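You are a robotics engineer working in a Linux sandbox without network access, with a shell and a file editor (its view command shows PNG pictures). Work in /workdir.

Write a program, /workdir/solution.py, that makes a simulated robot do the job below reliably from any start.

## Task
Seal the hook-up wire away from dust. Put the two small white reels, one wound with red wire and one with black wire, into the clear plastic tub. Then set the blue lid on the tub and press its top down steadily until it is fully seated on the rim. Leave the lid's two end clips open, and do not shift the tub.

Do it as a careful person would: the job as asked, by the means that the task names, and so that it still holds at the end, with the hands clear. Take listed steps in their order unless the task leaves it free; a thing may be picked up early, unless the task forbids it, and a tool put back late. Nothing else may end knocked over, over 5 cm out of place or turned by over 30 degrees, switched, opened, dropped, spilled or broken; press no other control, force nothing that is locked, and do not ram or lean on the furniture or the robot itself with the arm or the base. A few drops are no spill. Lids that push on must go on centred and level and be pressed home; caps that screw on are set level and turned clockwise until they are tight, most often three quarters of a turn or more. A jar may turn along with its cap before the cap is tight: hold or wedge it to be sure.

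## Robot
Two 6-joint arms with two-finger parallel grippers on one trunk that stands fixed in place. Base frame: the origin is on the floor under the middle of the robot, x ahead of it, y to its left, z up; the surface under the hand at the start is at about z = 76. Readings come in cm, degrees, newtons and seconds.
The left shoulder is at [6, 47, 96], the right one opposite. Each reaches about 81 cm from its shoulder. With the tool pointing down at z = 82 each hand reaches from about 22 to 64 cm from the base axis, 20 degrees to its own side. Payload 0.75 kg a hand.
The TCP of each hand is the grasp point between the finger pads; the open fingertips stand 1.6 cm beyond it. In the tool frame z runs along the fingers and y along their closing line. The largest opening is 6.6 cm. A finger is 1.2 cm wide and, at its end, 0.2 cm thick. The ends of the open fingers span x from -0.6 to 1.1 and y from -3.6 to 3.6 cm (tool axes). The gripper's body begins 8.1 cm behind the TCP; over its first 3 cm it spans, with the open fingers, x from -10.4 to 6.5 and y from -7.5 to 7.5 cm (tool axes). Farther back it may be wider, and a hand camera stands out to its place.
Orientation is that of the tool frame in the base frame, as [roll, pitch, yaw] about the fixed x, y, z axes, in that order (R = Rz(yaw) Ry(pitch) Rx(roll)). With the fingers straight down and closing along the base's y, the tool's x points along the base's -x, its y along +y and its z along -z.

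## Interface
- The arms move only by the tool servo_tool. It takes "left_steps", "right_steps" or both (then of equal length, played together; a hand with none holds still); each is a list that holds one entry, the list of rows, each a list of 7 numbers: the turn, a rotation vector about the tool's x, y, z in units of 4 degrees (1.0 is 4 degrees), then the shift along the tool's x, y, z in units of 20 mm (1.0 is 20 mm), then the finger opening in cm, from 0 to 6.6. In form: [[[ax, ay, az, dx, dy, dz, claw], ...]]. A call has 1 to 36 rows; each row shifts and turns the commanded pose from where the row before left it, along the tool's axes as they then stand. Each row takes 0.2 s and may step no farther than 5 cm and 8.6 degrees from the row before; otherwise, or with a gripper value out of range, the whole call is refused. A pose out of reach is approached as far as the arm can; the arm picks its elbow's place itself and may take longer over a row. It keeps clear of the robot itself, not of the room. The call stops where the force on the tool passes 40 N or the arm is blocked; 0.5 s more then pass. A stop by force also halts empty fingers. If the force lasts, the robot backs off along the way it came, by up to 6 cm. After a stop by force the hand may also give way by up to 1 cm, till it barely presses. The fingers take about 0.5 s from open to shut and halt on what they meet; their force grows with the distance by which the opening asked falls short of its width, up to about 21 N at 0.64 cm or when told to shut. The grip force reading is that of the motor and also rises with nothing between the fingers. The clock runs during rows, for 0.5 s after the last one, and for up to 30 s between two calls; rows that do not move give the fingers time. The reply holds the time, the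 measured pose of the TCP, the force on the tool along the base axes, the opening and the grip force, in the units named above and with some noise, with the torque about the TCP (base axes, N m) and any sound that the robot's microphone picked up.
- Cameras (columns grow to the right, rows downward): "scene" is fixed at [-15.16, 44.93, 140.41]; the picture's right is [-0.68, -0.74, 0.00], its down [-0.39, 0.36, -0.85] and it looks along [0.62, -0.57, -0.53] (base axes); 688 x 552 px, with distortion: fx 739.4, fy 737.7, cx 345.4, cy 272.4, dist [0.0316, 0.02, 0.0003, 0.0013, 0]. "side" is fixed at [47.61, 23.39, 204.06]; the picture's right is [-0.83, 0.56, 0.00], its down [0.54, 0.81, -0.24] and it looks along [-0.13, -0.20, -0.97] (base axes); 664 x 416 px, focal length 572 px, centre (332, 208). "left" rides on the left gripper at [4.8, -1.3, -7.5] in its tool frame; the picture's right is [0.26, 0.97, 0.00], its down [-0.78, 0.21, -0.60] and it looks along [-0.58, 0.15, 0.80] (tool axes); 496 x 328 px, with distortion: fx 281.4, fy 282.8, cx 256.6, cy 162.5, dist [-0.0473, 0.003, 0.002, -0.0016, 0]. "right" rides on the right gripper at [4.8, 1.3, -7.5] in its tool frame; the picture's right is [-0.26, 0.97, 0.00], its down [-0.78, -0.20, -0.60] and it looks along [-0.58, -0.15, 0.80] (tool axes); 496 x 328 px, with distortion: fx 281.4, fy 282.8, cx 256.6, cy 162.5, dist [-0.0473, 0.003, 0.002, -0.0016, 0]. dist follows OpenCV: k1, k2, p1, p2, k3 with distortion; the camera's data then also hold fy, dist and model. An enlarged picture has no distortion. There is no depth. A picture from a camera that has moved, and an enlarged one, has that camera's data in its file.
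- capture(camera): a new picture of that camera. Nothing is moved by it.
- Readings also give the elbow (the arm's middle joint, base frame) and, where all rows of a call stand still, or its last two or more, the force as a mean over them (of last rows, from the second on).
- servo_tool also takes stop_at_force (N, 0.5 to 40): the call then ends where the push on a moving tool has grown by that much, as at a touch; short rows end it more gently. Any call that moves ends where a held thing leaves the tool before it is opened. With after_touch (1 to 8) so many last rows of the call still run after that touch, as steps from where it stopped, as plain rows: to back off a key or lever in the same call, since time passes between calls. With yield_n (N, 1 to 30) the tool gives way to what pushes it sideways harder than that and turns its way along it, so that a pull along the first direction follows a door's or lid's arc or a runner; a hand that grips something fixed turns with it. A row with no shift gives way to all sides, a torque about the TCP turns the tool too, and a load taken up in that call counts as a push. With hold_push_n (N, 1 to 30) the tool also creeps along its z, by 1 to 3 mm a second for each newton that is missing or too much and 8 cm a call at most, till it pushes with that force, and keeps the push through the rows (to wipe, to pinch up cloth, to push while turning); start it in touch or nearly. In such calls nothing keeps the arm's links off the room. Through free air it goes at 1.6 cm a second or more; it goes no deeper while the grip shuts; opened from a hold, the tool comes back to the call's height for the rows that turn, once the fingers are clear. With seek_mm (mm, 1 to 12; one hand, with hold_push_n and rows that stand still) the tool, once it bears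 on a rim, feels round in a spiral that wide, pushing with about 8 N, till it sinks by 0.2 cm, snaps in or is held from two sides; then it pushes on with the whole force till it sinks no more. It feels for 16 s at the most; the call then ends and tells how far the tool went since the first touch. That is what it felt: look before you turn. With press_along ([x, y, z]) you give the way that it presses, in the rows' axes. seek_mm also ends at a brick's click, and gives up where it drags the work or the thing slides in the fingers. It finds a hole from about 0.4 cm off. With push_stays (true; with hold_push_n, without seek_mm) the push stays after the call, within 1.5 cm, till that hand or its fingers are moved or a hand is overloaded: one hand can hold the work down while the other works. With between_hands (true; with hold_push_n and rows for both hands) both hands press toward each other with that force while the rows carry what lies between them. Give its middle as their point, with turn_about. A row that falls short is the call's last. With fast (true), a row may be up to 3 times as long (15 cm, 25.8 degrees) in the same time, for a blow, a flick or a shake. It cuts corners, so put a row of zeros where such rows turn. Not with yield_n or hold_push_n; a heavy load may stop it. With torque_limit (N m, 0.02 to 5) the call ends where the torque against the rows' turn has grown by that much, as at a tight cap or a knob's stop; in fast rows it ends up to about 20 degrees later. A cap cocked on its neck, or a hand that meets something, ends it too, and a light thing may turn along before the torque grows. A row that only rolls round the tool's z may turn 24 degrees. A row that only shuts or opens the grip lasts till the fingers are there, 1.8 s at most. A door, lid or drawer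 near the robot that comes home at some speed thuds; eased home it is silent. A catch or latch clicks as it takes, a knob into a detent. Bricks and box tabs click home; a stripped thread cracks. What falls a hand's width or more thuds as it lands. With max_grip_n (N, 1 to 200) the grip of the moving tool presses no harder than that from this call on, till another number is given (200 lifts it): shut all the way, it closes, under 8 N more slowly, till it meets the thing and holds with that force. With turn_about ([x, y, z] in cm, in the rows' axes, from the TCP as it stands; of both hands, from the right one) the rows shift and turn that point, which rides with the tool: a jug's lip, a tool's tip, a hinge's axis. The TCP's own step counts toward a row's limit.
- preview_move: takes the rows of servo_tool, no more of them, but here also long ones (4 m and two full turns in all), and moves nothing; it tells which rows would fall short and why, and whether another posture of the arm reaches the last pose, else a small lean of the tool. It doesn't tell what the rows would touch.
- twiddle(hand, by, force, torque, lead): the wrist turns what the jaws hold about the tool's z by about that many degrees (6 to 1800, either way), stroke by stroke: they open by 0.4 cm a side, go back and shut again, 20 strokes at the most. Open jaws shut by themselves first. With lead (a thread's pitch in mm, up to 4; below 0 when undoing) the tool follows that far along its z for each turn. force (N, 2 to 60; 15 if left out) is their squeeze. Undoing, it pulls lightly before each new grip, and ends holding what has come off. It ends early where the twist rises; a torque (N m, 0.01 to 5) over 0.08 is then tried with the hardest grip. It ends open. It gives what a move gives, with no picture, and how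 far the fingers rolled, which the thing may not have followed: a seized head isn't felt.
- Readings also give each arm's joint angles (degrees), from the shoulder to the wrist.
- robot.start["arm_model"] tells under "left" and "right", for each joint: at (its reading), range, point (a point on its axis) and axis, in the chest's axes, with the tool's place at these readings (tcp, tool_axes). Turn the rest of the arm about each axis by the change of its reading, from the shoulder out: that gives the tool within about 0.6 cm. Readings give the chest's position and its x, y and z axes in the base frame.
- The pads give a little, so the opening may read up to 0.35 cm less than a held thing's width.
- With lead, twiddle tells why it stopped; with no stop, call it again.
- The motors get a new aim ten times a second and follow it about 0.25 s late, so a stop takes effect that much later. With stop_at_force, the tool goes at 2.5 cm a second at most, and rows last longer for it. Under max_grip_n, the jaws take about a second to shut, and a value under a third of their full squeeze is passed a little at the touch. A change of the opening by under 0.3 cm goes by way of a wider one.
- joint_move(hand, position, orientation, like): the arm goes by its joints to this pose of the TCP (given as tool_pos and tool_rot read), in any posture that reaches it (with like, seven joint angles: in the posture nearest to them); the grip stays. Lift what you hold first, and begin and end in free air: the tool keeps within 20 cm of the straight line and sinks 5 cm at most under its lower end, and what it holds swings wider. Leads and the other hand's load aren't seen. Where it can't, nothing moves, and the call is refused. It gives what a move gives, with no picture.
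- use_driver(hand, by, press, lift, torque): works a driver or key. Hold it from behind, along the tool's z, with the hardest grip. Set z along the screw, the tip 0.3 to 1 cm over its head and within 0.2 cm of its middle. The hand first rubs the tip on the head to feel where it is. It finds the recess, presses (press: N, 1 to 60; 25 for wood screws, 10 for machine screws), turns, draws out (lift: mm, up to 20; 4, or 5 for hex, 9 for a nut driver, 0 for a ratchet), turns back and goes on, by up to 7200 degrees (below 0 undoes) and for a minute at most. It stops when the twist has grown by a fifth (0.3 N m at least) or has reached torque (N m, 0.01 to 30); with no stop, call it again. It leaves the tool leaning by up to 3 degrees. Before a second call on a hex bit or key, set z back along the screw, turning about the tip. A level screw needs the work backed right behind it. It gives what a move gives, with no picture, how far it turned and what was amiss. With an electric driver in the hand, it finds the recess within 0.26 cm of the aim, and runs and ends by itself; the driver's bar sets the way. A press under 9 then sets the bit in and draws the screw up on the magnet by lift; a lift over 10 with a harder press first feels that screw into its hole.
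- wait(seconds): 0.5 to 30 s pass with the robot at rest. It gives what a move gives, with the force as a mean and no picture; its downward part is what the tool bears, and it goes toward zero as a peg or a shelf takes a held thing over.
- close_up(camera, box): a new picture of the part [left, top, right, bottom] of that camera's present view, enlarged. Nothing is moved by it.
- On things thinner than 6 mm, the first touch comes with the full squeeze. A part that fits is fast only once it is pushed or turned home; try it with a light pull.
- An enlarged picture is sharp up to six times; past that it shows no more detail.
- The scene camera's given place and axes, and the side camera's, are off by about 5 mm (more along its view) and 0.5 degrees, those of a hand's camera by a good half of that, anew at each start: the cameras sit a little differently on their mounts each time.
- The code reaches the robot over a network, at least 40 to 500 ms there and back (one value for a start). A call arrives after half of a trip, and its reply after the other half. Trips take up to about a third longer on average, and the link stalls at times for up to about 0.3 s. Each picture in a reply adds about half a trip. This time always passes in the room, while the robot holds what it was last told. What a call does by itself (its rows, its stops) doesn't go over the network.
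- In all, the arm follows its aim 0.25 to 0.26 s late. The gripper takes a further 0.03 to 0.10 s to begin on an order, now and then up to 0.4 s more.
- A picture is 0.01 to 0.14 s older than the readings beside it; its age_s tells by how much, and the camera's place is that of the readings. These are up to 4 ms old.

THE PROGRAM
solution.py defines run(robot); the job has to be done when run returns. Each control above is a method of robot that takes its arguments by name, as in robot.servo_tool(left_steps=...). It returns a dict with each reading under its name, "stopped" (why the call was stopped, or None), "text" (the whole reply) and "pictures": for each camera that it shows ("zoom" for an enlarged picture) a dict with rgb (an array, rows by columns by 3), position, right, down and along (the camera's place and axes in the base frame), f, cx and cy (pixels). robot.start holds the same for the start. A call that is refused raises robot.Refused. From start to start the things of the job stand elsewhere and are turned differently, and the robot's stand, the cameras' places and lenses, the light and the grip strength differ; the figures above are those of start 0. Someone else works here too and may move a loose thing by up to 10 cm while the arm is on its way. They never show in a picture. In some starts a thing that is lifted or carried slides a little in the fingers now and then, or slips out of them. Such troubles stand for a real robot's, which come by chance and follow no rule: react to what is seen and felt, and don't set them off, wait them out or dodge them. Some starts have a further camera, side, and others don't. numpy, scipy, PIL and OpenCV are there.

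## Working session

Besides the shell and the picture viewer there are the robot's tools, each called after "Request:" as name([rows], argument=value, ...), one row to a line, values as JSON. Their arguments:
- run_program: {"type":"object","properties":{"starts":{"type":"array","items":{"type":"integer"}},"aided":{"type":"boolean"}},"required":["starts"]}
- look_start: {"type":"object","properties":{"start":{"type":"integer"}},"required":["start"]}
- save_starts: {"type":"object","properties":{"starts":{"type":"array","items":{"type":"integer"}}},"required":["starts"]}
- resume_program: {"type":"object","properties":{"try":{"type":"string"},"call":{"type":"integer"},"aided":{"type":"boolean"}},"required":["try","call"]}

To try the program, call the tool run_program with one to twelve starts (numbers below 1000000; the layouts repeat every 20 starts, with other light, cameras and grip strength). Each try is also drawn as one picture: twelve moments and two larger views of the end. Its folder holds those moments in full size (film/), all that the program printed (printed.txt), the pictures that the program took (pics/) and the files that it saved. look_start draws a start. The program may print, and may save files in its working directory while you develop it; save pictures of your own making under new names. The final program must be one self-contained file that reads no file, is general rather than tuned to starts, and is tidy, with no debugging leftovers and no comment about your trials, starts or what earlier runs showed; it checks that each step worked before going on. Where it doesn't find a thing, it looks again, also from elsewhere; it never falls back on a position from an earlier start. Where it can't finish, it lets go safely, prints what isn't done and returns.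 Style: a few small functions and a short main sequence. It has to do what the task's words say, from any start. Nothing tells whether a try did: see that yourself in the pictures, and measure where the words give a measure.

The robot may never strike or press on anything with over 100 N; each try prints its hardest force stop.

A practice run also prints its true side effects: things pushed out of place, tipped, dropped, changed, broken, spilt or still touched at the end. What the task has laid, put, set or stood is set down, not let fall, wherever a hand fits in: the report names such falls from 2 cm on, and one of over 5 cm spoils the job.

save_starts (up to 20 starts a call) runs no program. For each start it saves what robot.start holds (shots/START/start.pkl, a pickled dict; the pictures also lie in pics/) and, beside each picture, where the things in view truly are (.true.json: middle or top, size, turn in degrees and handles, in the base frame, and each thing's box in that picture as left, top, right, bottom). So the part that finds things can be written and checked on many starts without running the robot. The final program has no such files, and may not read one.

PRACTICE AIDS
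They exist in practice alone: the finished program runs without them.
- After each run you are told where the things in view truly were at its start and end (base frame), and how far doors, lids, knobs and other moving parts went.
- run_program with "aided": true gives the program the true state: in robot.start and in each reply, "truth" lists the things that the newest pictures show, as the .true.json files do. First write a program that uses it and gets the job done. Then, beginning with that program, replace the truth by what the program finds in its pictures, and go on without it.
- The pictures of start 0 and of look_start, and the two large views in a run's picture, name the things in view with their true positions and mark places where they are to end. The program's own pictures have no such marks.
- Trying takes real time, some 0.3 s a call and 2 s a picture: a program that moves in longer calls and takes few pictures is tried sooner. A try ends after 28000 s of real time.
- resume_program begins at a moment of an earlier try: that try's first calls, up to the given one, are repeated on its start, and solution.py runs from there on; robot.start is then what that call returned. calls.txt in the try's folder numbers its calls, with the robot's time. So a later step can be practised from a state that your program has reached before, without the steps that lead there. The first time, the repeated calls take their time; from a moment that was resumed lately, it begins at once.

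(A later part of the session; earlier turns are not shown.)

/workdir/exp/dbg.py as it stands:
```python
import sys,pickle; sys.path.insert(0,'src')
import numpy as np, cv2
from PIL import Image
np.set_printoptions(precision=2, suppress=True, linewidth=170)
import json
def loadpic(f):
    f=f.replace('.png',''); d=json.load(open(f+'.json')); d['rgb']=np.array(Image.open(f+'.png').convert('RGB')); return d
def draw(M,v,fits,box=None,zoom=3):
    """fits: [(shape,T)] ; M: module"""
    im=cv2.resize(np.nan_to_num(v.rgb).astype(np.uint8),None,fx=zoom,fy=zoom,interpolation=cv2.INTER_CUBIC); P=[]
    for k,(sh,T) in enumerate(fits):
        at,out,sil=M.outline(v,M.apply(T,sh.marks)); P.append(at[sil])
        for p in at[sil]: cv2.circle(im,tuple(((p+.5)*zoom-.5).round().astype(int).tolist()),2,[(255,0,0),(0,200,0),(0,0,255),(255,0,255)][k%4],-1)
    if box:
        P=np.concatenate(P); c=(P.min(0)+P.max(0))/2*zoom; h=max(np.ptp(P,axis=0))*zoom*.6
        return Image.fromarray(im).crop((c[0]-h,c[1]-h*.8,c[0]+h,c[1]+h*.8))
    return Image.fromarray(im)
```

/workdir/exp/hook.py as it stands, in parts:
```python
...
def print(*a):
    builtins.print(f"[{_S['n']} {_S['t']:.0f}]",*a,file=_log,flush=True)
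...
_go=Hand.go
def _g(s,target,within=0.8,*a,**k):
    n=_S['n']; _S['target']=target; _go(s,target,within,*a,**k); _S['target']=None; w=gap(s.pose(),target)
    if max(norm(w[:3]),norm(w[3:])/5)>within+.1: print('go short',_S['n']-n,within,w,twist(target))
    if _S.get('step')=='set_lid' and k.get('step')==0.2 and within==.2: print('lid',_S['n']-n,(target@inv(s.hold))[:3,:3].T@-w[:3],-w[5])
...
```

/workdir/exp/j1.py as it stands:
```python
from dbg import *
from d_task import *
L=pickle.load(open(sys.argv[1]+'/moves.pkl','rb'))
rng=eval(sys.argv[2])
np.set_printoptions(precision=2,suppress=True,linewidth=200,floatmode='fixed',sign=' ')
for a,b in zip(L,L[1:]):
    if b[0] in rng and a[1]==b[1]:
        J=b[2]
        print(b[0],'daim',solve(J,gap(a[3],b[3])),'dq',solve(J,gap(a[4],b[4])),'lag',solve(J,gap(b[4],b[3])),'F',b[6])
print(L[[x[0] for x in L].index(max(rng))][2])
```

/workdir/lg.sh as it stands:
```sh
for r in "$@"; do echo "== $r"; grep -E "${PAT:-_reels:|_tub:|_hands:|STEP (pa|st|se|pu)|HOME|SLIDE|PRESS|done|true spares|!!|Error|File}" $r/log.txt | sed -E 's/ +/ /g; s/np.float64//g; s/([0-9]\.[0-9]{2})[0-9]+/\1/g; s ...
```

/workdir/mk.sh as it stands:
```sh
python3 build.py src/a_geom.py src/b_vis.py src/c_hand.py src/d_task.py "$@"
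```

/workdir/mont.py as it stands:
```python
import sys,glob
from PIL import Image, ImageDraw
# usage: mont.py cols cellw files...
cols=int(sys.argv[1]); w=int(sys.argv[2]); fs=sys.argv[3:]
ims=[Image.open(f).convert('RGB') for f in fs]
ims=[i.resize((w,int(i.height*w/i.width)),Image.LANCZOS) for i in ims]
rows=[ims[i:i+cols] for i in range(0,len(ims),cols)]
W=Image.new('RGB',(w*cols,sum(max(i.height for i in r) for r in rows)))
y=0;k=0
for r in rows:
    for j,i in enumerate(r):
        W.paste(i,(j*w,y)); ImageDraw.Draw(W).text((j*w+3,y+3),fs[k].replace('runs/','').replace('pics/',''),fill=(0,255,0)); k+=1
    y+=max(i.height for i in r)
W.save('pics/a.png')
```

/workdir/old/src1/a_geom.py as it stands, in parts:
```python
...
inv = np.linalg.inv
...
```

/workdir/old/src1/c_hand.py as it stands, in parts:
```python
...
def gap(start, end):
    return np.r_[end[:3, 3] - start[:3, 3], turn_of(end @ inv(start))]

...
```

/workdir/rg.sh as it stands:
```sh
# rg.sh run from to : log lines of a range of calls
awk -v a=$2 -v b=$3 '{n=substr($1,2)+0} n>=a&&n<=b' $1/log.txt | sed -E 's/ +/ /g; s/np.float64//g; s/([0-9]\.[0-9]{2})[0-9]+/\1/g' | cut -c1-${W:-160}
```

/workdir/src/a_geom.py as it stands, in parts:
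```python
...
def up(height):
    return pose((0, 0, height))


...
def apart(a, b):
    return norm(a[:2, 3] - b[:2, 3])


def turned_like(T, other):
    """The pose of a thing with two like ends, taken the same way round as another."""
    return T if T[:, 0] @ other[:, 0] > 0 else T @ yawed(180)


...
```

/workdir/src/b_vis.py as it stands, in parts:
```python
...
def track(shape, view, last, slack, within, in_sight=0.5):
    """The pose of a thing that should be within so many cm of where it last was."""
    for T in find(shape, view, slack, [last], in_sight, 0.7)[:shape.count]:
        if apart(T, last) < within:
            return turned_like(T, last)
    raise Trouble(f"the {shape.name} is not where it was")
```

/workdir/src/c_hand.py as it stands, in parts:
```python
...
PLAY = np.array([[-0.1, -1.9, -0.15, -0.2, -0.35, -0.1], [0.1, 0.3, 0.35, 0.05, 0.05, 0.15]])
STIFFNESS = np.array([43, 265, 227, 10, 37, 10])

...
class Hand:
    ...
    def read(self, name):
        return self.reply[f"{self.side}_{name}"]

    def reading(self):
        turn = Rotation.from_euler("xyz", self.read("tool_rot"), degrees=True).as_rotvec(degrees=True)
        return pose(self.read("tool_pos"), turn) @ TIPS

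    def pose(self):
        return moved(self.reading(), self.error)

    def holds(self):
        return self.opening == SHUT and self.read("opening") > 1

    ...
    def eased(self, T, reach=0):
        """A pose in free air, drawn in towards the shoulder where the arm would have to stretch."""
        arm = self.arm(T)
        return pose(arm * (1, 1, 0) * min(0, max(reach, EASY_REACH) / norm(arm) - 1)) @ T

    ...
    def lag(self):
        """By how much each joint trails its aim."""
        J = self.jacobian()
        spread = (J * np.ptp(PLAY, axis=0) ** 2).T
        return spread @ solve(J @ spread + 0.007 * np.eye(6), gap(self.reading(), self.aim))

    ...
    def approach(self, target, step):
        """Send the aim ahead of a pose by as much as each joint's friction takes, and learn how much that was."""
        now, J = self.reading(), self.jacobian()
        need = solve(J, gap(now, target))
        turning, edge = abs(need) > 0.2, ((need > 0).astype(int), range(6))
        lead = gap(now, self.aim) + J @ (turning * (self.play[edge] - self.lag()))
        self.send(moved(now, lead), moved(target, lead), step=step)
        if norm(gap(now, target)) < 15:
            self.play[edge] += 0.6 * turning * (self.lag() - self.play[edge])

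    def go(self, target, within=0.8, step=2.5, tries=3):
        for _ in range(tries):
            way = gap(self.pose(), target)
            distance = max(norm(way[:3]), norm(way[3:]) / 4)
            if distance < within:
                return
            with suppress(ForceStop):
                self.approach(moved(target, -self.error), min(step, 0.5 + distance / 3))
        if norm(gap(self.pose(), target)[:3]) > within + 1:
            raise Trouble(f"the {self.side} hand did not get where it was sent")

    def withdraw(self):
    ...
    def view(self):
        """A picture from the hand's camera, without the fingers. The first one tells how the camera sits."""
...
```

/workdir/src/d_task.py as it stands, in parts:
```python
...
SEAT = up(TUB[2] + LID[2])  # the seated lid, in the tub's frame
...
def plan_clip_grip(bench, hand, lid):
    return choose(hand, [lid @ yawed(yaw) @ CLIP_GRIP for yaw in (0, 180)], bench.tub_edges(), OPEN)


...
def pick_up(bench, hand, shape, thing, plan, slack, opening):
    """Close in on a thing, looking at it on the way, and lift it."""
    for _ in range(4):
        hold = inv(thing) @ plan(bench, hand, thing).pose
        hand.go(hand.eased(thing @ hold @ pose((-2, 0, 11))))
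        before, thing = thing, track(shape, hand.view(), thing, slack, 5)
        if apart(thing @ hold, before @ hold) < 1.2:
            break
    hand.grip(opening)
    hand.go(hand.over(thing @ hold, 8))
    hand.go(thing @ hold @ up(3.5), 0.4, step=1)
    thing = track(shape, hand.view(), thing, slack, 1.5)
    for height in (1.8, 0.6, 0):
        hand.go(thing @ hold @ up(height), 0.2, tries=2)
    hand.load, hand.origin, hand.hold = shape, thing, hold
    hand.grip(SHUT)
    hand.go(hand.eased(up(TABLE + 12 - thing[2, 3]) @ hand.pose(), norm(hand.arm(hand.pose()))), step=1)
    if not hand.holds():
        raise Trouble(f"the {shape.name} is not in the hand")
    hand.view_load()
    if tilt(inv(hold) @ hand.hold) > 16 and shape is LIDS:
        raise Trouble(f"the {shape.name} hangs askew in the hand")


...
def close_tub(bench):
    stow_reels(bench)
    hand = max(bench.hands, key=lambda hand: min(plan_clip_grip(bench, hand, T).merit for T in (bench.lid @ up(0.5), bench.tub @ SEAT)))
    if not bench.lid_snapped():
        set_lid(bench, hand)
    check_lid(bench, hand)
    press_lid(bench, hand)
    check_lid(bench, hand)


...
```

```bash
cd /workdir && sh rg.sh runs/015_start0 104 122; python3 exp/j1.py runs/015_start0 "range(108,123)" | grep daim | sed -E 's/ +/ /g';  sh rg.sh runs/015_start8 86 91; sh rg.sh runs/015_start8 108 112; sh rg.sh runs/015_start8 131 139; sh rg.sh runs/015_start14 117 121
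```

```text
[107 202] grip left 0.0 4.3 [ 31.63 14.11 76.26 -11.48 -11.69 -88.74]
[108 206] true tub lid [ 32.7 4.7 88.4 -91. 2. ]
[110 208] find lid 0.89 0.39 0.36 0.44 0.36 [31.87 4.08 87.95 0.62 -1.09 89.23] d [ 0.09 -0.27 -0.59]
[111 217] true tub lid [44.4 15.8 87.5 36. 8. ]
[112 222] true tub lid [ 36.2 16.6 88.2 108. 2. ]
[114 226] true tub lid [ 35.5 17.2 90.1 108. 6. ]
[115 228] true tub lid [ 34.4 18.7 93.2 108. 10. ]
[116 230] close_tub: the left hand did not get where it was sent
[116 230] STEP put_back left
[117 231] true tub lid [ 32.4 21.7 97.8 108. 11. ]
[118 236] true tub lid [42.4 14.9 93.1 26. 22. ]
[119 241] true tub lid [19.4 10.4 92.8 99. 15. ]
[120 244] true tub lid [26. 6.9 88. 47. 22. ]
[121 246] true tub lid [24. 7.9 88.2 68. 17. ]
[122 251] true tub lid [ 21.6 7. 88.5 -28. 23. ]
[122 251] close_tub: the left hand did not get where it was sent
[122 251] STEP put_back left
108 daim [ -0.01 -12.91 -11.69 -5.36 20.67 8.03] dq [ 0.13 -11.07 -10.94 -5.26 19.84 7.33] lag [ 0.19 -1.56 -0.15 0.10 -0.10 0.15] F [-0.3, 1.3, -10.0]
109 daim [-0.14 0.19 1.58 0.05 0.11 0.34] dq [-0.13 -0.06 0.69 0.15 0.47 0.32] lag [ 0.19 -1.35 0.75 -0.01 -0.43 0.20] F [10.9, -10.4, -3.4]
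112 daim [ 16.30 18.65 -34.31 -46.25 2.17 -155.27] dq [ 15.94 18.25 -35.26 -44.91 2.91 -155.73] lag [-0.02 -1.19 2.63 -0.06 -1.49 0.23] F [-18.4, 22.4, -3.5]
113 daim [ -0.08 1144.20 -2298.46 -52.32 1150.49 -106.52] dq [ -0.15 115.21 -229.75 -5.27 115.43 -10.87] lag [ 0.05 1006.73 -2023.53 -46.11 1012.15 -93.44] F [-2.6, 3.2, 1.5]
114 daim [ 0.08 282.92 -568.63 -14.97 288.76 -26.96] dq [ 0.01 -3.24 3.67 0.03 4.14 -0.79] lag [ 0.15 568.94 -1133.27 -29.49 560.64 -52.13] F [8.6, -10.7, -8.6]
116 daim [ 0.07 104.14 -208.49 -5.73 107.59 -10.04] dq [-0.08 -4.71 5.06 -0.01 3.04 -0.48] lag [ 0.31 328.95 -640.32 -16.98 308.66 -28.24] F [-10.3, 11.2, -10.3]
118 daim [ -2.39 3.40 -16.77 12.59 69.03 149.75] dq [ 4.66 -25.98 36.16 -1.97 -32.41 -73.17] lag [ -5.10 28.50 -62.93 -3.04 -8.47 -117.49] F [12.4, -22.0, 1.4]
120 daim [ 4.15 -111.36 218.94 9.22 -113.49 18.77] dq [ 15.27 37.93 -61.12 7.19 31.96 32.18] lag [ -12.31 -95.80 164.74 -38.81 -117.02 -141.18] F [7.4, -35.6, 0.0]
122 daim [ -1.32 -23.31 45.81 -9.10 -27.46 5.92] dq [ 6.23 -39.60 48.13 0.69 -36.62 -59.14] lag [ -56.71 -48.22 68.74 -3.14 -71.84 -110.71] F [0.5, -16.0, -2.2]
[86 136] find lid 1.00 1.00 1.00 1.00 0.50 [ 45.72 55.34 76.33 0.74 -0.37 134.77] d [ 0.1 -0.15 0.12]
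[90 141] grip left 0.0 4.32 [ 38.97 62.23 76.21 -5.38 -13.86 -44.97]
[91 144] !! ['stopped in row 12 (left hand): the held thing left the tool; the commanded pose is now the measured one'] [3.2, 1.9, 7.2]
[91 144] close_tub: stopped in row 12 (left hand): the held thing left the tool; the commanded pose is now the measured one
[111 174] grip left 0.0 4.29 [ 39.06 62.71 76.15 -5.65 -13.49 -45.05]
[112 177] !! ['stopped in row 12 (left hand): the held thing left the tool; the commanded pose is now the measured one'] [2.2, 1.8, 6.1]
[112 177] close_tub: stopped in row 12 (left hand): the held thing left the tool; the commanded pose is now the measured one
[131 206] grip left 0.0 4.29 [ 39.02 62.8 76.22 -5.45 -13.8 -43.43]
[132 210] true tub lid [ 48.2 55.5 87.6 -44. 2. ]
[133 210] find lid 0.92 0.40 0.39 0.39 0.30 [ 46.93 56.31 87.67 1.89 -0.14 134.79] d [ 0.3 -0.1 -0.45]
[134 219] true tub lid [54.2 66.1 89.2 83. 6. ]
[135 222] true tub lid [ 51.5 60.2 90. 136. 5. ]
[137 226] !! ['stopped in row 6 (left hand): the force on the tool passed its limit at 40 N (the readings are from after the stop); the commanded pose is now th
[138 227] !! ['stopped in row 1 (left hand): the force on the tool passed its limit at 40 N (the readings are from after the stop); the commanded pose is now th
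[139 228] !! ['stopped in row 3 (left hand): the force on the tool passed its limit at 40 N (the readings are from after the stop); the commanded pose is now th
[139 228] close_tub: the left hand did not get where it was sent
[139 228] STEP put_back left
[118 209] grip right 0.0 4.28 [ 36.86 -9.48 76.04 11.64 -11.09 89.36]
[119 213] true tub lid [ 37.5 0.2 87.4 -90. 6. ]
[120 213] find lid 0.93 0.36 0.37 0.22 0.36 [37.27 0.71 87. -4.09 4.68 91.05] d [ 0.14 0.18 -1.13]
[121 219] true tub lid [ 49.9 -7.5 82.3 -84. 4. ]
[121 219] !! ['stopped in row 17 (right hand): the held thing left the tool; the commanded pose is now the measured one'] [16.4, 7.4, 3.4]
[121 219] close_tub: stopped in row 17 (right hand): the held thing left the tool; the commanded pose is now the measured one
```

```bash
cd /workdir && sh rg.sh runs/015_start0 5 26 | grep -E "reel|grip"; sh rg.sh runs/014_start2 7 28 | grep -E "reel|grip"; grep -E "find lid|true tub lid" runs/015_start8/log.txt | sed -E 's/ +/ /g' | awk '$0 ~ /^\[(77|96|117|157|180) /' | cut -c1-120; grep -E "^(19|20|90|91|111|112|131|132) " runs/015_start8/calls.txt
```

```text
[5 6] find reel 1.00 1.00 0.64 0.69 [46.74 18.75 77.22 -0.06 -0.09 -0.01] [ 44.8 -16.39 77.21 -0.09 -0.05 -0.01]
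[5 6] STEP pass_reel right
[7 15] find reel 1.00 0.51 0.73 0.44 [47.2 18.13 77.36 0.16 0. -0.01]
[9 19] find reel 1.00 1.00 0.65 0.51 0.63 [ 44.97 -16.64 77.51 -0.01 -0. -0.01] d [ 0.17 -0.26 0.34]
[10 21] grip right 5.6 5.59 [ 43.54 -17.77 88.64 0.41 -0.52 50.1 ]
[13 25] find reel 0.95 0.95 0.18 0.44 0.14 [ 45.02 -16.63 77.36 -0. -0. -0.01] d [ 0.05 0.01 -0.15]
[17 32] grip right 0.0 3.62 [ 44.9 -16.52 77.31 -0.04 -0.04 50.19]
[18 35] true red wire reel [ 45.8 -15.6 87.7 -178. 0. ]
[19 35] find reel 0.97 0.40 0.67 0.28 0.88 [ 45.03 -16.28 87.94 -0.89 -0.11 0.39] [79.58 4.52 76.18 -0.76 3.03 -0.01] d [-0.07 -0.08 -0.02]
[20 40] true red wire reel [ 37.5 -5.1 77.2 169. 0. ]
[20 40] stow_reels: stopped in row 13 (right hand): the held thing left the tool; the commanded pose is now the measured one
[22 45] grip right 6.6 6.58 [ 28.35 -35.87 103.7 1.44 -1.75 49.93]
[25 45] find reel 1.00 1.00 0.64 0.67 [46.74 18.75 77.22 -0.06 -0.09 -0.01] [36.54 -5.35 77.24 -0.09 -0.06 -0.01]
[25 45] STEP stow_reel left
[7 8] find reel 1.00 1.00 0.27 0.38 [ 46.54 -17.12 77.27 -0.07 0.07 -0.02] [31.25 20.49 77.27 0.01 0.11 -0.03]
[7 8] STEP pass_reel right
[10 17] find reel 0.64 0.53 0.58 0.38
[12 21] find reel 1.00 1.00 0.55 0.51 0.33 [ 45.87 -17.17 77.65 0.02 -0.01 -0.02] d [-0.67 -0.05 0.48]
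[13 23] grip right 5.6 5.6 [ 44.76 -18.27 88.4 1.22 0.32 40.21]
[16 26] find reel 0.97 0.97 0.33 0.22 0.40 [ 46.02 -17.27 77.48 0.04 0.01 -0.02] d [ 0.15 -0.1 -0.17]
[21 34] grip right 0.0 3.61 [ 46.03 -17.19 77.51 0.23 -0.24 39.9 ]
[22 38] stow_reels: stopped in row 13 (right hand): the held thing left the tool; the commanded pose is now the measured one
[25 44] grip right 6.6 6.59 [ 28.32 -36.01 103.01 0.34 -1.74 49.91]
[28 44] find reel 1.00 1.00 0.27 0.27 [ 45.34 -16.84 77.26 -0.06 0.08 -0.02] [31.25 20.49 77.27 0. 0.11 -0.02]
[28 44] STEP pass_reel right
[77 117] find lid 1.00 0.62 1.00 0.15 [ 45.74 55.04 76.54 0.15 -0.12 135.32]
[96 151] find lid 1.00 0.60 1.00 0.24 [ 45.87 55.47 76.55 0.14 -0.12 135.14]
[117 184] find lid 1.00 0.63 1.00 0.24 [ 46.05 55.78 76.53 0.15 -0.11 136.64]
[157 260] find lid 1.00 0.62 1.00 0.19 [ 45.74 55.58 76.54 0.15 -0.09 137.69]
[180 295] find lid 1.00 0.62 1.00 0.24 [ 46.07 56.07 76.55 0.18 -0.11 137.36]
19 27.7 s servo_tool
20 29.2 s servo_tool
90 141.0 s servo_tool
91 143.8 s servo_tool
111 174.4 s servo_tool
112 177.2 s servo_tool
131 206.5 s servo_tool
132 210.1 s servo_tool
```

```bash
cd /workdir && sh rg.sh runs/015_start14 124 128; python3 - <<'E'
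s=open('/workdir/src/c_hand.py').read()
s=s.replace('''        lead = gap(now, self.aim) + J @ (turning * (self.play[edge] - self.lag()))
''','''        lag = self.lag()
        lead = J @ np.clip(np.where(turning, self.play[edge], lag), *MOST_PLAY)
        lead += np.clip(gap(now, self.aim) - J @ lag, -0.3, 0.3)
''').replace('''self.play[edge] += 0.6 * turning * (self.lag() - self.play[edge])''','''self.play[edge] += 0.6 * turning * (np.clip(self.lag(), *MOST_PLAY) - self.play[edge])''')
s=s.replace("STIFFNESS = ","MOST_PLAY = PLAY + [[-1.8], [1.8]]\nSTIFFNESS = ")
s=s.replace('''> within + 1:
''','''> within + 1:
            self.aim, self.play = self.reading(), PLAY.copy()
''')
open('/workdir/src/c_hand.py','w').write(s)
s=open('/workdir/src/d_task.py').read()
s=s.replace('''        hold = inv(thing) @ plan(bench, hand, thing).pose
        hand.go(hand.eased(thing @ hold @ pose((-2, 0, 11))))
        before, thing = thing, track(shape, hand.view(), thing, slack, 5)
        if apart(thing @ hold, before @ hold) < 1.2:
''','''        grip = plan(bench, hand, thing).pose
        hold = inv(turned_like(thing, grip)) @ grip
        hand.go(hand.eased(grip @ pose((-2, 0, 11))))
        thing = track(shape, hand.view(), grip @ inv(hold), slack, 5)
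        if apart(thing @ hold, grip) < 1.2:
''')
s=s.replace('''    hand = max(bench.hands, key=lambda hand: min(plan_clip_grip(bench, hand, T).merit for T in (bench.lid @ up(0.5), bench.tub @ SEAT)))
''','''    hand = max(bench.hands, key=lambda hand: sum(plan_clip_grip(bench, hand, T @ up(3)).merit for T in (bench.lid, bench.tub @ SEAT)))
''')
open('/workdir/src/d_task.py','w').write(s)
s=open('/workdir/exp/hook.py').read()
s=s.replace('''    n=_S['n']; _S['target']=target;''','''    if s.holds() and gap(s.pose(),target)[2]>8:
        _go(s,up(2.5)@s.pose(),step=1); print('LIFT',s.read('opening'),s.read('grasp_force'))
    n=_S['n']; _S['target']=target;''')
open('/workdir/exp/hook.py','w').write(s)
E
sh mk.sh exp/hook.py
```

```text
[124 225] find tub 1.00 0.52 0.67 0.52 [51.49 -6.05 78.77 -0.06 -0.1 96.22]
[125 225] find lid 0.81 0.62 0.14 0.15 [47.24 -5.8 77.31 0.58 0.66 97.37]
[126 225] find reel 0.82 0.78 0.30 0.22 [53.61 -7.47 77.17 0.01 -0. 0. ]
[126 225] STEP set_lid left
[128 232] find lid 0.23 1.00 1.00 1.00 0.40 [49.69 -7.32 82.37 -1.1 -4.64 96.85] d [ 2.45 -1.52 5.06]
```

Request:
run_program(starts=[8,14], aided=true)

```text
start 8: the program ran to its end; ended at 599 s after 359 calls; force stops 0; side effects: none; picture: runs/016_start8/film.png
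truly, at the start (base frame, cm): red wire reel middle [68.3, 44.4, 77.2], turned -48.0 degrees; spares tub middle [61.3, 59.5, 79.0], turned 134.0 degrees; black wire reel middle [45.3, 76.2, 77.2], turned 83.0 degrees; tub lid middle [47.4, 54.4, 76.3], turned -45.0 degrees; left lid clip middle [40.7, 61.2, 76.7], turned to 99.9 degrees (shut 0.0, open 100.0); right lid clip middle [54.1, 47.7, 76.7], turned to 99.9 degrees (shut 0.0, open 100.0)
truly, at the end (base frame, cm): red wire reel middle [67.3, 53.2, 77.4], turned -35.0 degrees; spares tub middle [64.7, 58.0, 79.0], turned 135.0 degrees; black wire reel middle [64.6, 59.1, 77.4], turned 86.0 degrees
truly, parts that move: left lid clip turns from 0 (shut) to 100 (open) degrees: 99.9 at the start, 97.9 to 100 on the way, 100 at the end; right lid clip turns from 0 (shut) to 100 (open) degrees: 99.9 at the start, 99.8 to 100 on the way, 100 at the end; transmitter bind button slides from 0 (shut) to 2 (open) mm: -0 at the start, -0 to -0 on the way, -0 at the end; yaw stick turns from -26 (shut) to 26 (open) degrees: 0 at the start, 0 to 0 on the way, 0 at the end; transmitter power switch turns from -22 (shut) to 22 (open) degrees: -22 at the start, -22 to -22 on the way, -22 at the end; red arming switch turns from -22 (shut) to 22 (open) degrees: -22 at the start, -22 to -22 on the way, -22 at the end; throttle stick turns from -26 (shut) to 26 (open) degrees: -26 at the start, -26 to -26 on the way, -26 at the end; fourth motor turns from 0 (shut) to 360 (open) degrees: 0 at the start, 0 to 0 on the way, 0 at the end

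start 14: the program ran to its end; ended at 917 s after 492 calls; force stops 0; side effects: spares tub was pushed out of place; picture: runs/016_start14/film.png
truly, at the start (base frame, cm): red wire reel middle [41.0, -15.6, 77.2], turned -107.0 degrees; spares tub middle [52.0, -6.2, 79.0], turned 96.0 degrees; black wire reel middle [51.4, 16.8, 77.2], turned 146.0 degrees; right lid clip middle [37.0, -9.5, 76.7], turned to 99.9 degrees (shut 0.0, open 100.0); left lid clip middle [37.0, 9.5, 76.7], turned to 99.9 degrees (shut 0.0, open 100.0); tub lid middle [37.0, 0.0, 76.3], turned -90.0 degrees; sponge middle [62.5, -2.5, 76.9]
truly, at the end (base frame, cm): red wire reel middle [51.2, 7.9, 77.4], turned -142.0 degrees; spares tub middle [49.1, 9.3, 79.0], turned 97.0 degrees; black wire reel middle [50.2, 14.6, 77.4], turned 133.0 degrees; fourth propeller nut middle [60.5, 37.8, 86.9], turned -90.0 degrees; left lid clip middle [48.3, 12.8, 82.7], turned to 100.0 degrees (shut 0.0, open 100.0); fourth motor middle [60.5, 37.8, 83.4], turned to 0.0 degrees (shut 0.0, open 360.0); right lid clip middle [50.2, -6.1, 82.3], turned to 100.0 degrees (shut 0.0, open 100.0); tub lid middle [49.3, 3.4, 82.2], turned -84.0 degrees
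truly, parts that move: right lid clip turns from 0 (shut) to 100 (open) degrees: 99.9 at the start, 98 to 100 on the way, 100 at the end; left lid clip turns from 0 (shut) to 100 (open) degrees: 99.9 at the start, 62.8 to 100 on the way, 100 at the end; fourth motor turns from 0 (shut) to 360 (open) degrees: 0 at the start, 0 to 0 on the way, 0 at the end; transmitter bind button slides from 0 (shut) to 2 (open) mm: -0 at the start, -0 to -0 on the way, -0 at the end; yaw stick turns from -26 (shut) to 26 (open) degrees: 0 at the start, 0 to 0 on the way, 0 at the end; red arming switch turns from -22 (shut) to 22 (open) degrees: -22 at the start, -22 to -22 on the way, -22 at the end; transmitter power switch turns from -22 (shut) to 22 (open) degrees: -22 at the start, -22 to -22 on the way, -22 at the end; throttle stick turns from -26 (shut) to 26 (open) degrees: -26 at the start, -26 to -26 on the way, -26 at the end
```

```bash
cd /workdir && sed -i 's/|SLIDE|/|SLIDE|LIFT|/' lg.sh; sh lg.sh runs/016_*
```

```text
== runs/016_start14
[0 0] true spares tub [52. -6.2 79. 96. 0. ]
[5 6] STEP pass_reel left
[20 33] LIFT 3.6 33.4
[35 58] STEP stow_reel right
[49 85] LIFT 3.6 33.1
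[70 122] STEP stow_reel right
[84 147] LIFT 3.64 33.0
[107 181] STEP set_lid right
[120 208] LIFT 4.28 32.8
[131 230] true spares tub [51.6 -6.2 79. 98. 0. ]
[132 232] true spares tub [51.8 -6.1 79. 96. 0. ]
[135 235] SLIDE [-0.56 0.16 0.15 0.06 1.2 -0.85] [-9.55 0.14 0.36]
[137 238] SLIDE [-0.16 0.13 0.14 -0.73 0.8 -1.14] [-9.23 -0.04 -0.57]
[138 241] true spares tub [51.8 -5.9 79. 96. 0. ]
[139 241] SLIDE [-0.01 -0. 0.13 -0.94 0.76 -0.76] [-9.27 -0.07 -0.6 ]
[140 243] true spares tub [51.7 -5.5 79. 95. 0. ]
[141 243] SLIDE [ 0.31 0.1 0.1 0.11 0.93 -2.06] [-9.22 0.04 -0.69]
[143 246] SLIDE [ 0.47 0.07 0.07 0.12 0.93 -1.95] [-9.21 0.04 -0.67]
[144 248] true spares tub [51.7 -5.3 79. 95. 0. ]
[147 251] HOME [ 0.68 0.02 0.04 0.06 1.01 -1.58]
[153 266] PRESS 10 [-2.1, -1.4, 10.2] [-0.14 0.21 -0.55]
[155 272] PRESS 17 [5.4, 4.4, 17.5] [-0.23 0.33 -0.53]
[156 274] true spares tub [51.5 -5.4 79. 95. 0. ]
[157 277] PRESS 24 [-3.7, -4.6, 25.0] [-0.32 0.59 -0.52]
[158 284] true spares tub [51.7 -5.3 79. 95. 0. ]
[159 285] close_tub: the lid did not snap home
[166 292] STEP set_lid right
[177 315] true spares tub [51.5 -5.4 79. 96. 0. ]
[188 336] true spares tub [51.2 -5.5 79. 97. 0. ]
[192 341] SLIDE [-0.46 0.18 0.22 0.12 1.29 -0.52] [-9.66 0.12 0.35]
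[193 344] true spares tub [51.3 -5.2 79. 96. 0. ]
[194 344] SLIDE [-0.17 0.13 0.2 -0.86 0.79 -0.45] [-9.18 -0.01 -0.4 ]
[195 346] true spares tub [51.3 -5. 79. 96. 0. ]
[196 346] SLIDE [ 0.02 0.09 0.2 -0.84 0.83 -0.63] [-9.19 0.01 -0.51]
[197 348] true spares tub [51.3 -4.6 79. 95. 0. ]
[198 348] SLIDE [ 0.42 0.09 0.12 0.03 1.01 -0.79] [-9.21 0.03 -0.66]
[200 350] SLIDE [ 0.55 0.06 0.13 0.17 0.95 -0.69] [-9.21 0.02 -0.65]
[201 352] true spares tub [51.3 -4.3 79. 95. 0. ]
[205 357] HOME [ 0.86 0.07 0.15 0.11 1.07 -0.42]
[212 373] PRESS 10 [6.5, 7.4, 10.8] [-0.06 0.15 -0.46]
[214 379] PRESS 17 [9.9, 9.0, 19.0] [-0.14 0.31 -0.47]
[215 381] true spares tub [51.1 -4.4 79. 95. 0. ]
[216 384] PRESS 24 [-1.7, -4.0, 24.7] [-0.23 0.46 -0.48]
[217 391] true spares tub [51.3 -4.3 79. 95. 0. ]
[218 392] close_tub: the lid did not snap home
[223 399] STEP set_lid right
[236 424] true spares tub [51.1 -4.5 79. 95. 0. ]
[248 449] true spares tub [50.6 -4.6 79. 97. 0. ]
[249 451] true spares tub [50.8 -4.5 79. 96. 0. ]
[251 452] SLIDE [-0.73 0.18 0.17 0. 1.44 -0.48] [-9.43 0.14 0.58]
[252 456] true spares tub [50.8 -4.3 79. 96. 0. ]
[253 456] SLIDE [ -0.84 -0. 2.71 -2.5 -18.6 -0.6 ] [-9.13 0.16 0.33]
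[256 461] HOME [-0.21 -0.15 0.29 -2.44 0.77 -1.61]
[263 478] PRESS 10 [-2.8, -3.5, 11.3] [-0.13 0.05 -0.29]
[265 484] PRESS 17 [1.4, 1.3, 16.9] [-0.17 0.17 -0.31]
[267 489] PRESS 24 [6.5, 4.2, 28.0] [-0.21 0.27 -0.37]
[269 497] close_tub: the lid did not snap home
[274 504] STEP set_lid right
[297 548] true spares tub [50.6 -4.4 79. 97. 0. ]
[301 552] SLIDE [-0.53 0.25 0.21 -0.07 1.43 -0.4 ] [-9.39 0.06 0.45]
[303 556] SLIDE [-0.29 0.26 0.21 -0.99 0.87 -0.03] [-9.19 0.09 -0.63]
[304 558] true spares tub [50.6 -3.9 79. 96. 0. ]
[305 558] SLIDE [ 0.09 0.13 0.2 -0.66 0.94 -0.28] [-9.2 0.07 -0.68]
[306 560] true spares tub [50.6 -3.7 79. 96. 0. ]
[307 560] SLIDE [ 0.29 0.21 0.15 -0.14 1.1 -0.45] [-9.2 0.07 -0.68]
[309 563] true spares tub [50.6 -3.5 79. 96. 0. ]
[309 563] SLIDE [ 0.43 0.14 0.13 0.06 1.04 -0.31] [-9.2 0.06 -0.65]
[313 569] HOME [ 0.73 0.27 0.08 0.21 1.03 -0.46]
[319 582] true spares tub [50.4 -3.4 79. 96. 0. ]
[320 585] PRESS 10 [-5.3, -6.5, 9.9] [-0.21 0.25 -0.45]
[322 590] PRESS 17 [-4.3, -7.0, 18.4] [-0.21 0.35 -0.46]
[323 593] true spares tub [50.2 -3.5 79. 96. 0. ]
[324 596] PRESS 24 [-6.5, -8.9, 23.1] [-0.27 0.5 -0.45]
[325 602] true spares tub [50.4 -3.4 79. 96. 0. ]
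[326 604] close_tub: the lid did not snap home
[331 610] STEP set_lid right
[342 632] true spares tub [50.4 -3.2 79. 96. 0. ]
[343 635] true spares tub [50.2 -3.5 79. 96. 0. ]
[353 651] true spares tub [49.9 -3.5 79. 97. 0. ]
[356 654] SLIDE [-0.53 0.29 0.2 0.06 1.43 0.29] [-9.57 0.14 0.29]
[358 657] SLIDE [-0.33 0.28 0.18 -0.94 1. 0.63] [-9.19 0.05 -0.55]
[359 660] true spares tub [49.8 -3.2 79. 97. 0. ]
[360 660] SLIDE [-0.07 0.24 0.16 -0.61 1.07 0.54] [-9.18 0.04 -0.55]
[361 662] true spares tub [49.7 -2.8 79. 96. 0. ]
[362 662] SLIDE [ 0.33 0.32 0.13 -0.21 1.16 0.26] [-9.18 0.08 -0.53]
[364 664] SLIDE [ 0.47 0.21 0.12 -0.01 1.1 0.41] [-9.2 0.03 -0.56]
[365 666] true spares tub [49.8 -2.5 79. 97. 0. ]
[369 671] HOME [0.75 0.19 0.11 0.15 1.1 0.87]
[376 687] PRESS 10 [1.3, 2.7, 11.7] [-0. 0.15 -0.44]
[378 692] PRESS 17 [3.0, 3.2, 17.7] [-0.05 0.26 -0.47]
[379 695] true spares tub [49.6 -2.6 79. 97. 0. ]
[380 698] PRESS 24 [-1.8, -2.1, 24.9] [-0.11 0.43 -0.48]
[381 705] true spares tub [49.8 -2.5 79. 97. 0. ]
[382 706] close_tub: the lid did not snap home
[387 713] STEP set_lid left
[398 736] true spares tub [49.5 -1.2 79. 97. 0. ]
[399 736] close_tub: the lid is not where it was
[399 736] STEP put_back left
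[401 740] true spares tub [49.6 2.8 79. 97. 0. ]
[404 746] !! ['heard: click'] [-11.0, 9.0, 2.1]
[412 756] STEP set_lid right
[436 809] true spares tub [49.3 2.8 79. 98. 0. ]
[439 812] SLIDE [-0.53 0.2 0.14 0.06 1.75 -0. ] [-9.64 0.15 0.53]
[440 816] true spares tub [49.4 3.1 79. 97. 0. ]
[441 816] SLIDE [-0.09 0.1 0.13 -0.93 1.21 0.07] [-9.27 0.05 -0.55]
[442 818] true spares tub [49.4 3.3 79. 97. 0. ]
[443 818] SLIDE [ 0.06 0.06 0.12 -0.86 1.23 -0.38] [-9.23 0.04 -0.58]
[445 820] SLIDE [ 0.22 0.09 0.15 -0.83 1.28 -0.46] [-9.19 0.04 -0.61]
[446 822] true spares tub [49.3 3.5 79. 97. 0. ]
[447 822] SLIDE [ 0.37 0.11 0.11 -0.04 1.37 -0.53] [-9.19 0.04 -0.6 ]
[448 825] true spares tub [49.4 3.9 79. 96. 0. ]
[452 830] HOME [ 0.85 0. 0.02 0.53 1.54 -1.12]
[459 846] PRESS 10 [8.9, 10.9, 11.3] [-0.06 0. -0.35]
[460 849] true spares tub [49.2 3.7 79. 96. 0. ]
[461 852] PRESS 17 [-5.5, -4.9, 17.7] [-0.28 0.19 -0.36]
[463 857] PRESS 24 [-6.5, -6.6, 25.6] [-0.39 0.3 -0.39]
[464 865] true spares tub [49.4 3.8 79. 96. 0. ]
[464 865] close_tub: the lid did not snap home
[469 872] STEP set_lid left
[480 894] true spares tub [49.6 4.7 79. 96. 0. ]
[481 894] close_tub: the lid is not where it was
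[481 894] Not done: the lid is not seated on the tub.
[481 894] STEP put_back left
[483 899] true spares tub [49.1 9.4 79. 96. 0. ]
[488 908] !! ['heard: click'] [-13.7, 10.2, 2.7]
== runs/016_start8
[0 0] true spares tub [ 61.3 59.5 79. 134. 0. ]
[5 4] STEP stow_reel left
[22 32] !! ['stopped in row 2 (left hand): the held thing left the tool'] [-13.4, 1.3, -0.2]
[22 32] stow_reels: stopped in row 2 (left hand): the held thing left the tool
[29 42] STEP stow_reel left
[45 68] LIFT 3.7 25.0
[64 97] STEP stow_reel left
[72 113] stow_reels: the reel is not where it was
[78 121] STEP stow_reel left
[94 148] LIFT 3.66 24.7
[120 184] STEP set_lid left
[135 212] LIFT 4.32 25.2
[148 236] true spares tub [ 61.6 59.7 79. 135. 0. ]
[151 240] SLIDE [-0.47 -0.12 0.26 1.47 0.76 1.29] [-9.64 0.06 0.42]
[152 242] true spares tub [ 61.8 59.5 79. 135. 0. ]
[153 242] SLIDE [-0.24 -0.08 0.28 1.49 0.59 1.29] [-9.15 0.14 -0.59]
[154 244] true spares tub [ 62. 59.3 79. 135. 0. ]
[155 244] SLIDE [ 0.14 -0.01 0.28 1.41 0.63 1.78] [-9.16 0.16 -0.62]
[157 246] SLIDE [ 0.24 -0.04 0.3 1.21 0.58 1.7 ] [-9.18 0.12 -0.79]
[159 248] SLIDE [ 0.31 -0.14 0.3 1.33 0.31 2.32] [-9.24 0.12 -0.78]
[161 251] HOME [ 0.33 -0.07 0.34 1.21 0.41 2.5 ]
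[168 264] PRESS 10 [6.2, 2.5, 17.5] [0.08 0.02 0.09]
[169 266] true spares tub [ 62. 59.1 79. 135. 0. ]
[170 269] PRESS 17 [-1.6, 2.3, 22.0] [ 0.07 -0.11 0.03]
[172 273] PRESS 24 [4.2, 5.3, 31.6] [ 0.1 -0.28 -0.02]
[174 281] close_tub: the lid did not snap home
[179 286] STEP set_lid left
[201 328] true spares tub [ 62.2 59.1 79. 134. 0. ]
[205 334] SLIDE [-0.4 0. 0.27 1.18 0.85 1.21] [-9.53 -0.14 0.42]
[207 337] SLIDE [-0.34 -0.03 0.28 1.26 0.79 0.86] [-9.13 -0.03 -0.66]
[208 339] true spares tub [ 62.6 58.9 79. 135. 0. ]
[209 339] SLIDE [0.09 0.11 0.26 0.81 0.78 1.03] [-9.15 0.02 -0.76]
[210 341] true spares tub [ 62.8 58.7 79. 135. 0. ]
[211 341] SLIDE [0.36 0.04 0.23 0.47 0.88 1.31] [-9.14 0.02 -0.76]
[212 342] true spares tub [ 62.9 58.5 79. 135. 0. ]
[213 342] SLIDE [0.61 0.11 0.24 0.27 0.91 1.29] [-9.14 0.02 -0.74]
[217 347] HOME [0.71 0.1 0.27 0.2 0.96 1.6 ]
[223 358] true spares tub [ 63.2 58.5 79. 136. 0. ]
[224 360] PRESS 10 [-7.2, 0.9, 14.9] [0.13 0.03 0.1 ]
[226 365] PRESS 17 [-1.9, 3.2, 23.3] [ 0.15 -0.05 0.03]
[227 367] true spares tub [ 63.2 58.3 79. 136. 0. ]
[228 370] PRESS 24 [-9.3, 2.6, 27.4] [ 0.14 -0.2 -0.01]
[229 375] true spares tub [ 63.4 58.6 79. 135. 0. ]
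[230 377] close_tub: the lid did not snap home
[235 382] STEP set_lid left
[251 408] close_tub: the tub is not where it was
[251 408] STEP put_back left
[255 414] !! ['stopped in row 2 (left hand): the held thing left the tool'] [-7.5, -3.3, -2.6]
[255 414] close_tub: stopped in row 2 (left hand): the held thing left the tool
[260 419] STEP set_lid left
[271 439] true spares tub [ 63.2 58.5 79. 135. 0. ]
[286 467] SLIDE [-0.56 0.03 0.35 0.3 1.08 0.73] [-9.53 -0. 0.05]
[288 470] SLIDE [-0.37 0.06 0.3 0.67 0.64 0.53] [-9.16 -0.05 -0.6 ]
[289 472] true spares tub [ 63.6 58.2 79. 135. 0. ]
[290 472] SLIDE [0.08 0.11 0.31 0.42 0.62 0.78] [-9.16 -0.05 -0.61]
[292 473] SLIDE [0.18 0.13 0.31 0.39 0.62 0.72] [-9.16 -0.05 -0.61]
[293 475] true spares tub [ 63.9 58. 79. 135. 0. ]
[294 475] SLIDE [0.42 0.13 0.31 0.37 0.63 0.82] [-9.16 -0.06 -0.61]
[295 477] true spares tub [ 64. 57.8 79. 135. 0. ]
[298 480] HOME [0.74 0.22 0.35 0.32 0.73 0.84]
[303 487] true spares tub [ 64.3 57.8 79. 134. 0. ]
[305 492] PRESS 10 [-13.6, -2.2, 12.6] [0.18 0.15 0.27]
[307 497] PRESS 17 [6.5, 1.1, 22.0] [0.15 0.1 0.2 ]
[308 499] true spares tub [ 64.1 57.8 79. 135. 0. ]
[309 502] PRESS 24 [-0.8, -0.3, 26.2] [ 0.07 -0.07 0.11]
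[310 508] true spares tub [ 64.5 57.9 79. 134. 0. ]
[311 509] close_tub: the lid did not snap home
[316 515] STEP set_lid left
[340 561] SLIDE [-0.42 0.09 0.34 0.33 1.05 1.01] [-9.58 -0.15 -0.38]
[342 564] SLIDE [ 0.05 0.14 0.13 0.36 -0.49 0.76] [-9.32 -0.14 -0.51]
[344 567] HOME [ 0.09 0.17 0.17 0.26 -0.45 0.82]
[350 577] !! ['heard: snap'] [-14.9, -3.0, 10.4]
[351 580] PRESS 10 [-11.0, -2.6, 11.7] [0.07 0.06 0.11]
[353 585] true spares tub [ 64.3 57.9 79. 135. 0. ]
[353 585] PRESS 17 [-8.6, -0.6, 17.6] [ 0.03 -0.08 0.03]
[354 590] true spares tub [ 64.7 58. 79. 135. 0. ]
[358 594] HOME [ 0.17 0.36 0.12 0.19 -0.29 0.87]
```

```bash
cd /workdir && for r in runs/00*; do echo $r $(ls $r/pics/*.png | wc -l) $(ls $r/pics/ | grep -c zoom.png); done | tr '\n' ';'; ls -t pics | head -60 | tr '\n' ' '; ls -t exp | tr '\n' ' '
```

```text
runs/002_start0 11 5;runs/003_start0 16 6;runs/004_start0 4 0;runs/004_start1 4 0;runs/005_start1 12 6;runs/006_start3 4 0;runs/006_start4 4 0;runs/006_start7 30 6;runs/007_start16 24 12;runs/008_start16 14 0;runs/009_start15 16 6;runs/009_start16 16 6;runs/009_start3 16 6;a.png 014_start8_139.png 014_start8_129.png 014_start0_179.png 014_start0_169.png 014_start0_141.png 014_start0_131.png 014_start0_128.png 013_start0_187.png 013_start0_164.png 013_start0_131.png 013_start0_108.png 013_start0_101.png 010_start0_217.png 010_start0_202.png 010_start0_88.png 010_start0_51.png 010_start0_35.png 010_start0_13.png t2.png t1.png t0.png scenes3.png scenes2.png scenes1.png scenes0.png hook.py j4.py j3.py p1.py p2.py h1.py j2.py plot.py j1.py e4.py vw.py dbg.py s1.py s3.py s2.py e3.py k.py e2.py ebase.py v7.py e1.py v6.py v5.py v4.py v3.py v2.py v1.py lib0.py 
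```

```bash
cd /workdir && rm pics/a.png; python3 mont.py 4 480 $(ls runs/003_start0/pics/*zoom.png runs/005_start1/pics/*zoom.png); cat exp/e1.py | head -50
```

```text
import builtins
np.set_printoptions(precision=2, suppress=True, linewidth=160)
_log=open('log.txt','w')
def print(*a): builtins.print(*a,file=_log,flush=True)
def truth(r): return {t['name']:t for t in r['truth']}
def show(r,tag=''):
    T=truth(r); print(tag,[(n[:8],T[n]['centre'],T[n].get('yaw'),T[n].get('tilt'),T[n].get('now'),T[n].get('foot_top_z')) for n in ['tub lid','left lid clip','right lid clip','spares tub'] if n in T])
def zoom(robot,cam,P,half):
    v=View(robot.start['pictures'][cam]); u=v.project(P); h=half*v.f/norm(P-v.pose[:3,3])
    r=robot.close_up(camera=cam,box=[int(max(0,u[0]-h)),int(max(0,u[1]-h*.8)),int(min(v.size[0],u[0]+h)),int(min(v.size[1],u[1]+h*.8))]); show(r,'zoom')
    return View(r['pictures']['zoom'])
def level(H,T):
    H.bend=pose(turn=np.degrees(np.cross(T[:3,2],(0,0,1))))@H.bend
def see(H,shape,guess):
    v=H.view(); T,s=fit(shape,guess,[v],reach=2.5); rel=inv(H.pose())@T; level(H,T); print('see',s,twist(H.pose()@rel),turn_of(H.bend)); return H.pose()@rel
def run(robot):
    H=Hand(robot,'left'); R=Hand(robot,'right'); R.go(pose((30,-40,105))@downward(0))
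    GR=pose((-9.65,0,0.13),(0,-15,0))@downward(0)@pose((-.35,0,-1.05))
    t=truth(robot.start)['spares tub']; tub=pose(t['centre'],(0,0,t['yaw']%180-180))
    H.go(tub@pose((0,0,13))@GR); tub=see(H,TUBS,tub)
    H.go(tub@pose((0,0,8))@GR); tub=see(H,TUBS,tub)
    t=truth(H.reply)['tub lid']; lid=pose([*t['centre'][:2],76.575],(0,0,t['yaw']))
    H.go(lid@pose((0,0,12))@GR); lid=see(H,LIDS,lid)
    H.go(lid@pose((0,0,4))@GR,.2); lid=see(H,LIDS,lid)
    H.go(lid@pose((0,0,1))@GR,.1); H.go(lid@GR,.08); zoom(robot,'scene',lid[:3,3]+(0,9,1),5)
    H.grip(0); H.grip(0); print(H.read('opening'))
    H.go(lid@pose((0,0,12))@GR,speed=1)
    held,s=fit(LIDS,H.pose()@inv(GR),[H.view()]); print(s,twist(GR@inv(H.pose())@held)); G2=inv(held)@H.pose()
    eye=View(robot.start['pictures']['scene']).pose[:3,3]; P=np.array([40,5,94.]); d=eye-P
    el=np.degrees(np.arctan2(d[2],d[0]))
    for e in (el,el+30):
        H.go(pose(P,(0,-e,0))@pose(turn=(0,0,-90))@G2,speed=1); L=H.pose()@inv(G2)
        zoom(robot,'scene',L[:3,3],12); zoom(robot,'scene',apply(L,(7,0,0)),5)
    H.go(tub@pose((0,0,12))@G2,speed=1)
    held,s=fit(LIDS,H.pose()@inv(GR),[H.view()]); print(s,twist(GR@inv(H.pose())@held)); G2=inv(held)@H.pose()
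    for z in (6,4.2,3.7,3.4,3.1):
        H.go(tub@pose((0,0,z))@G2,.08,speed=.5); zoom(robot,'scene',tub[:3,3]+(0,0,2),13)
    H.view(); H.grip(5.5); show(H.reply,'released'); H.go(pose((0,0,6))@H.pose()); zoom(robot,'scene',tub[:3,3]+(0,0,2),13); H.view()
    H.grip(0); H.go(tub@pose((0,0,8))@downward(0)@pose(-TIP)); H.go(tub@pose((0,0,4.2))@downward(0)@pose(-TIP),.2)
    for k in range(16):
        H.step((0,0,-.4),speed=.2); print(H.pose()[:3,3],H.read('wrist_force'),H.reply['stopped'],[l for l in H.reply['text'].split('\n') if not l.startswith(('left','right','chest','time'))]); show(H.reply)
        if H.reply['stopped']: break
    H.go(pose((0,0,10))@H.pose()); zoom(robot,'scene',tub[:3,3]+(0,0,2),13)
```

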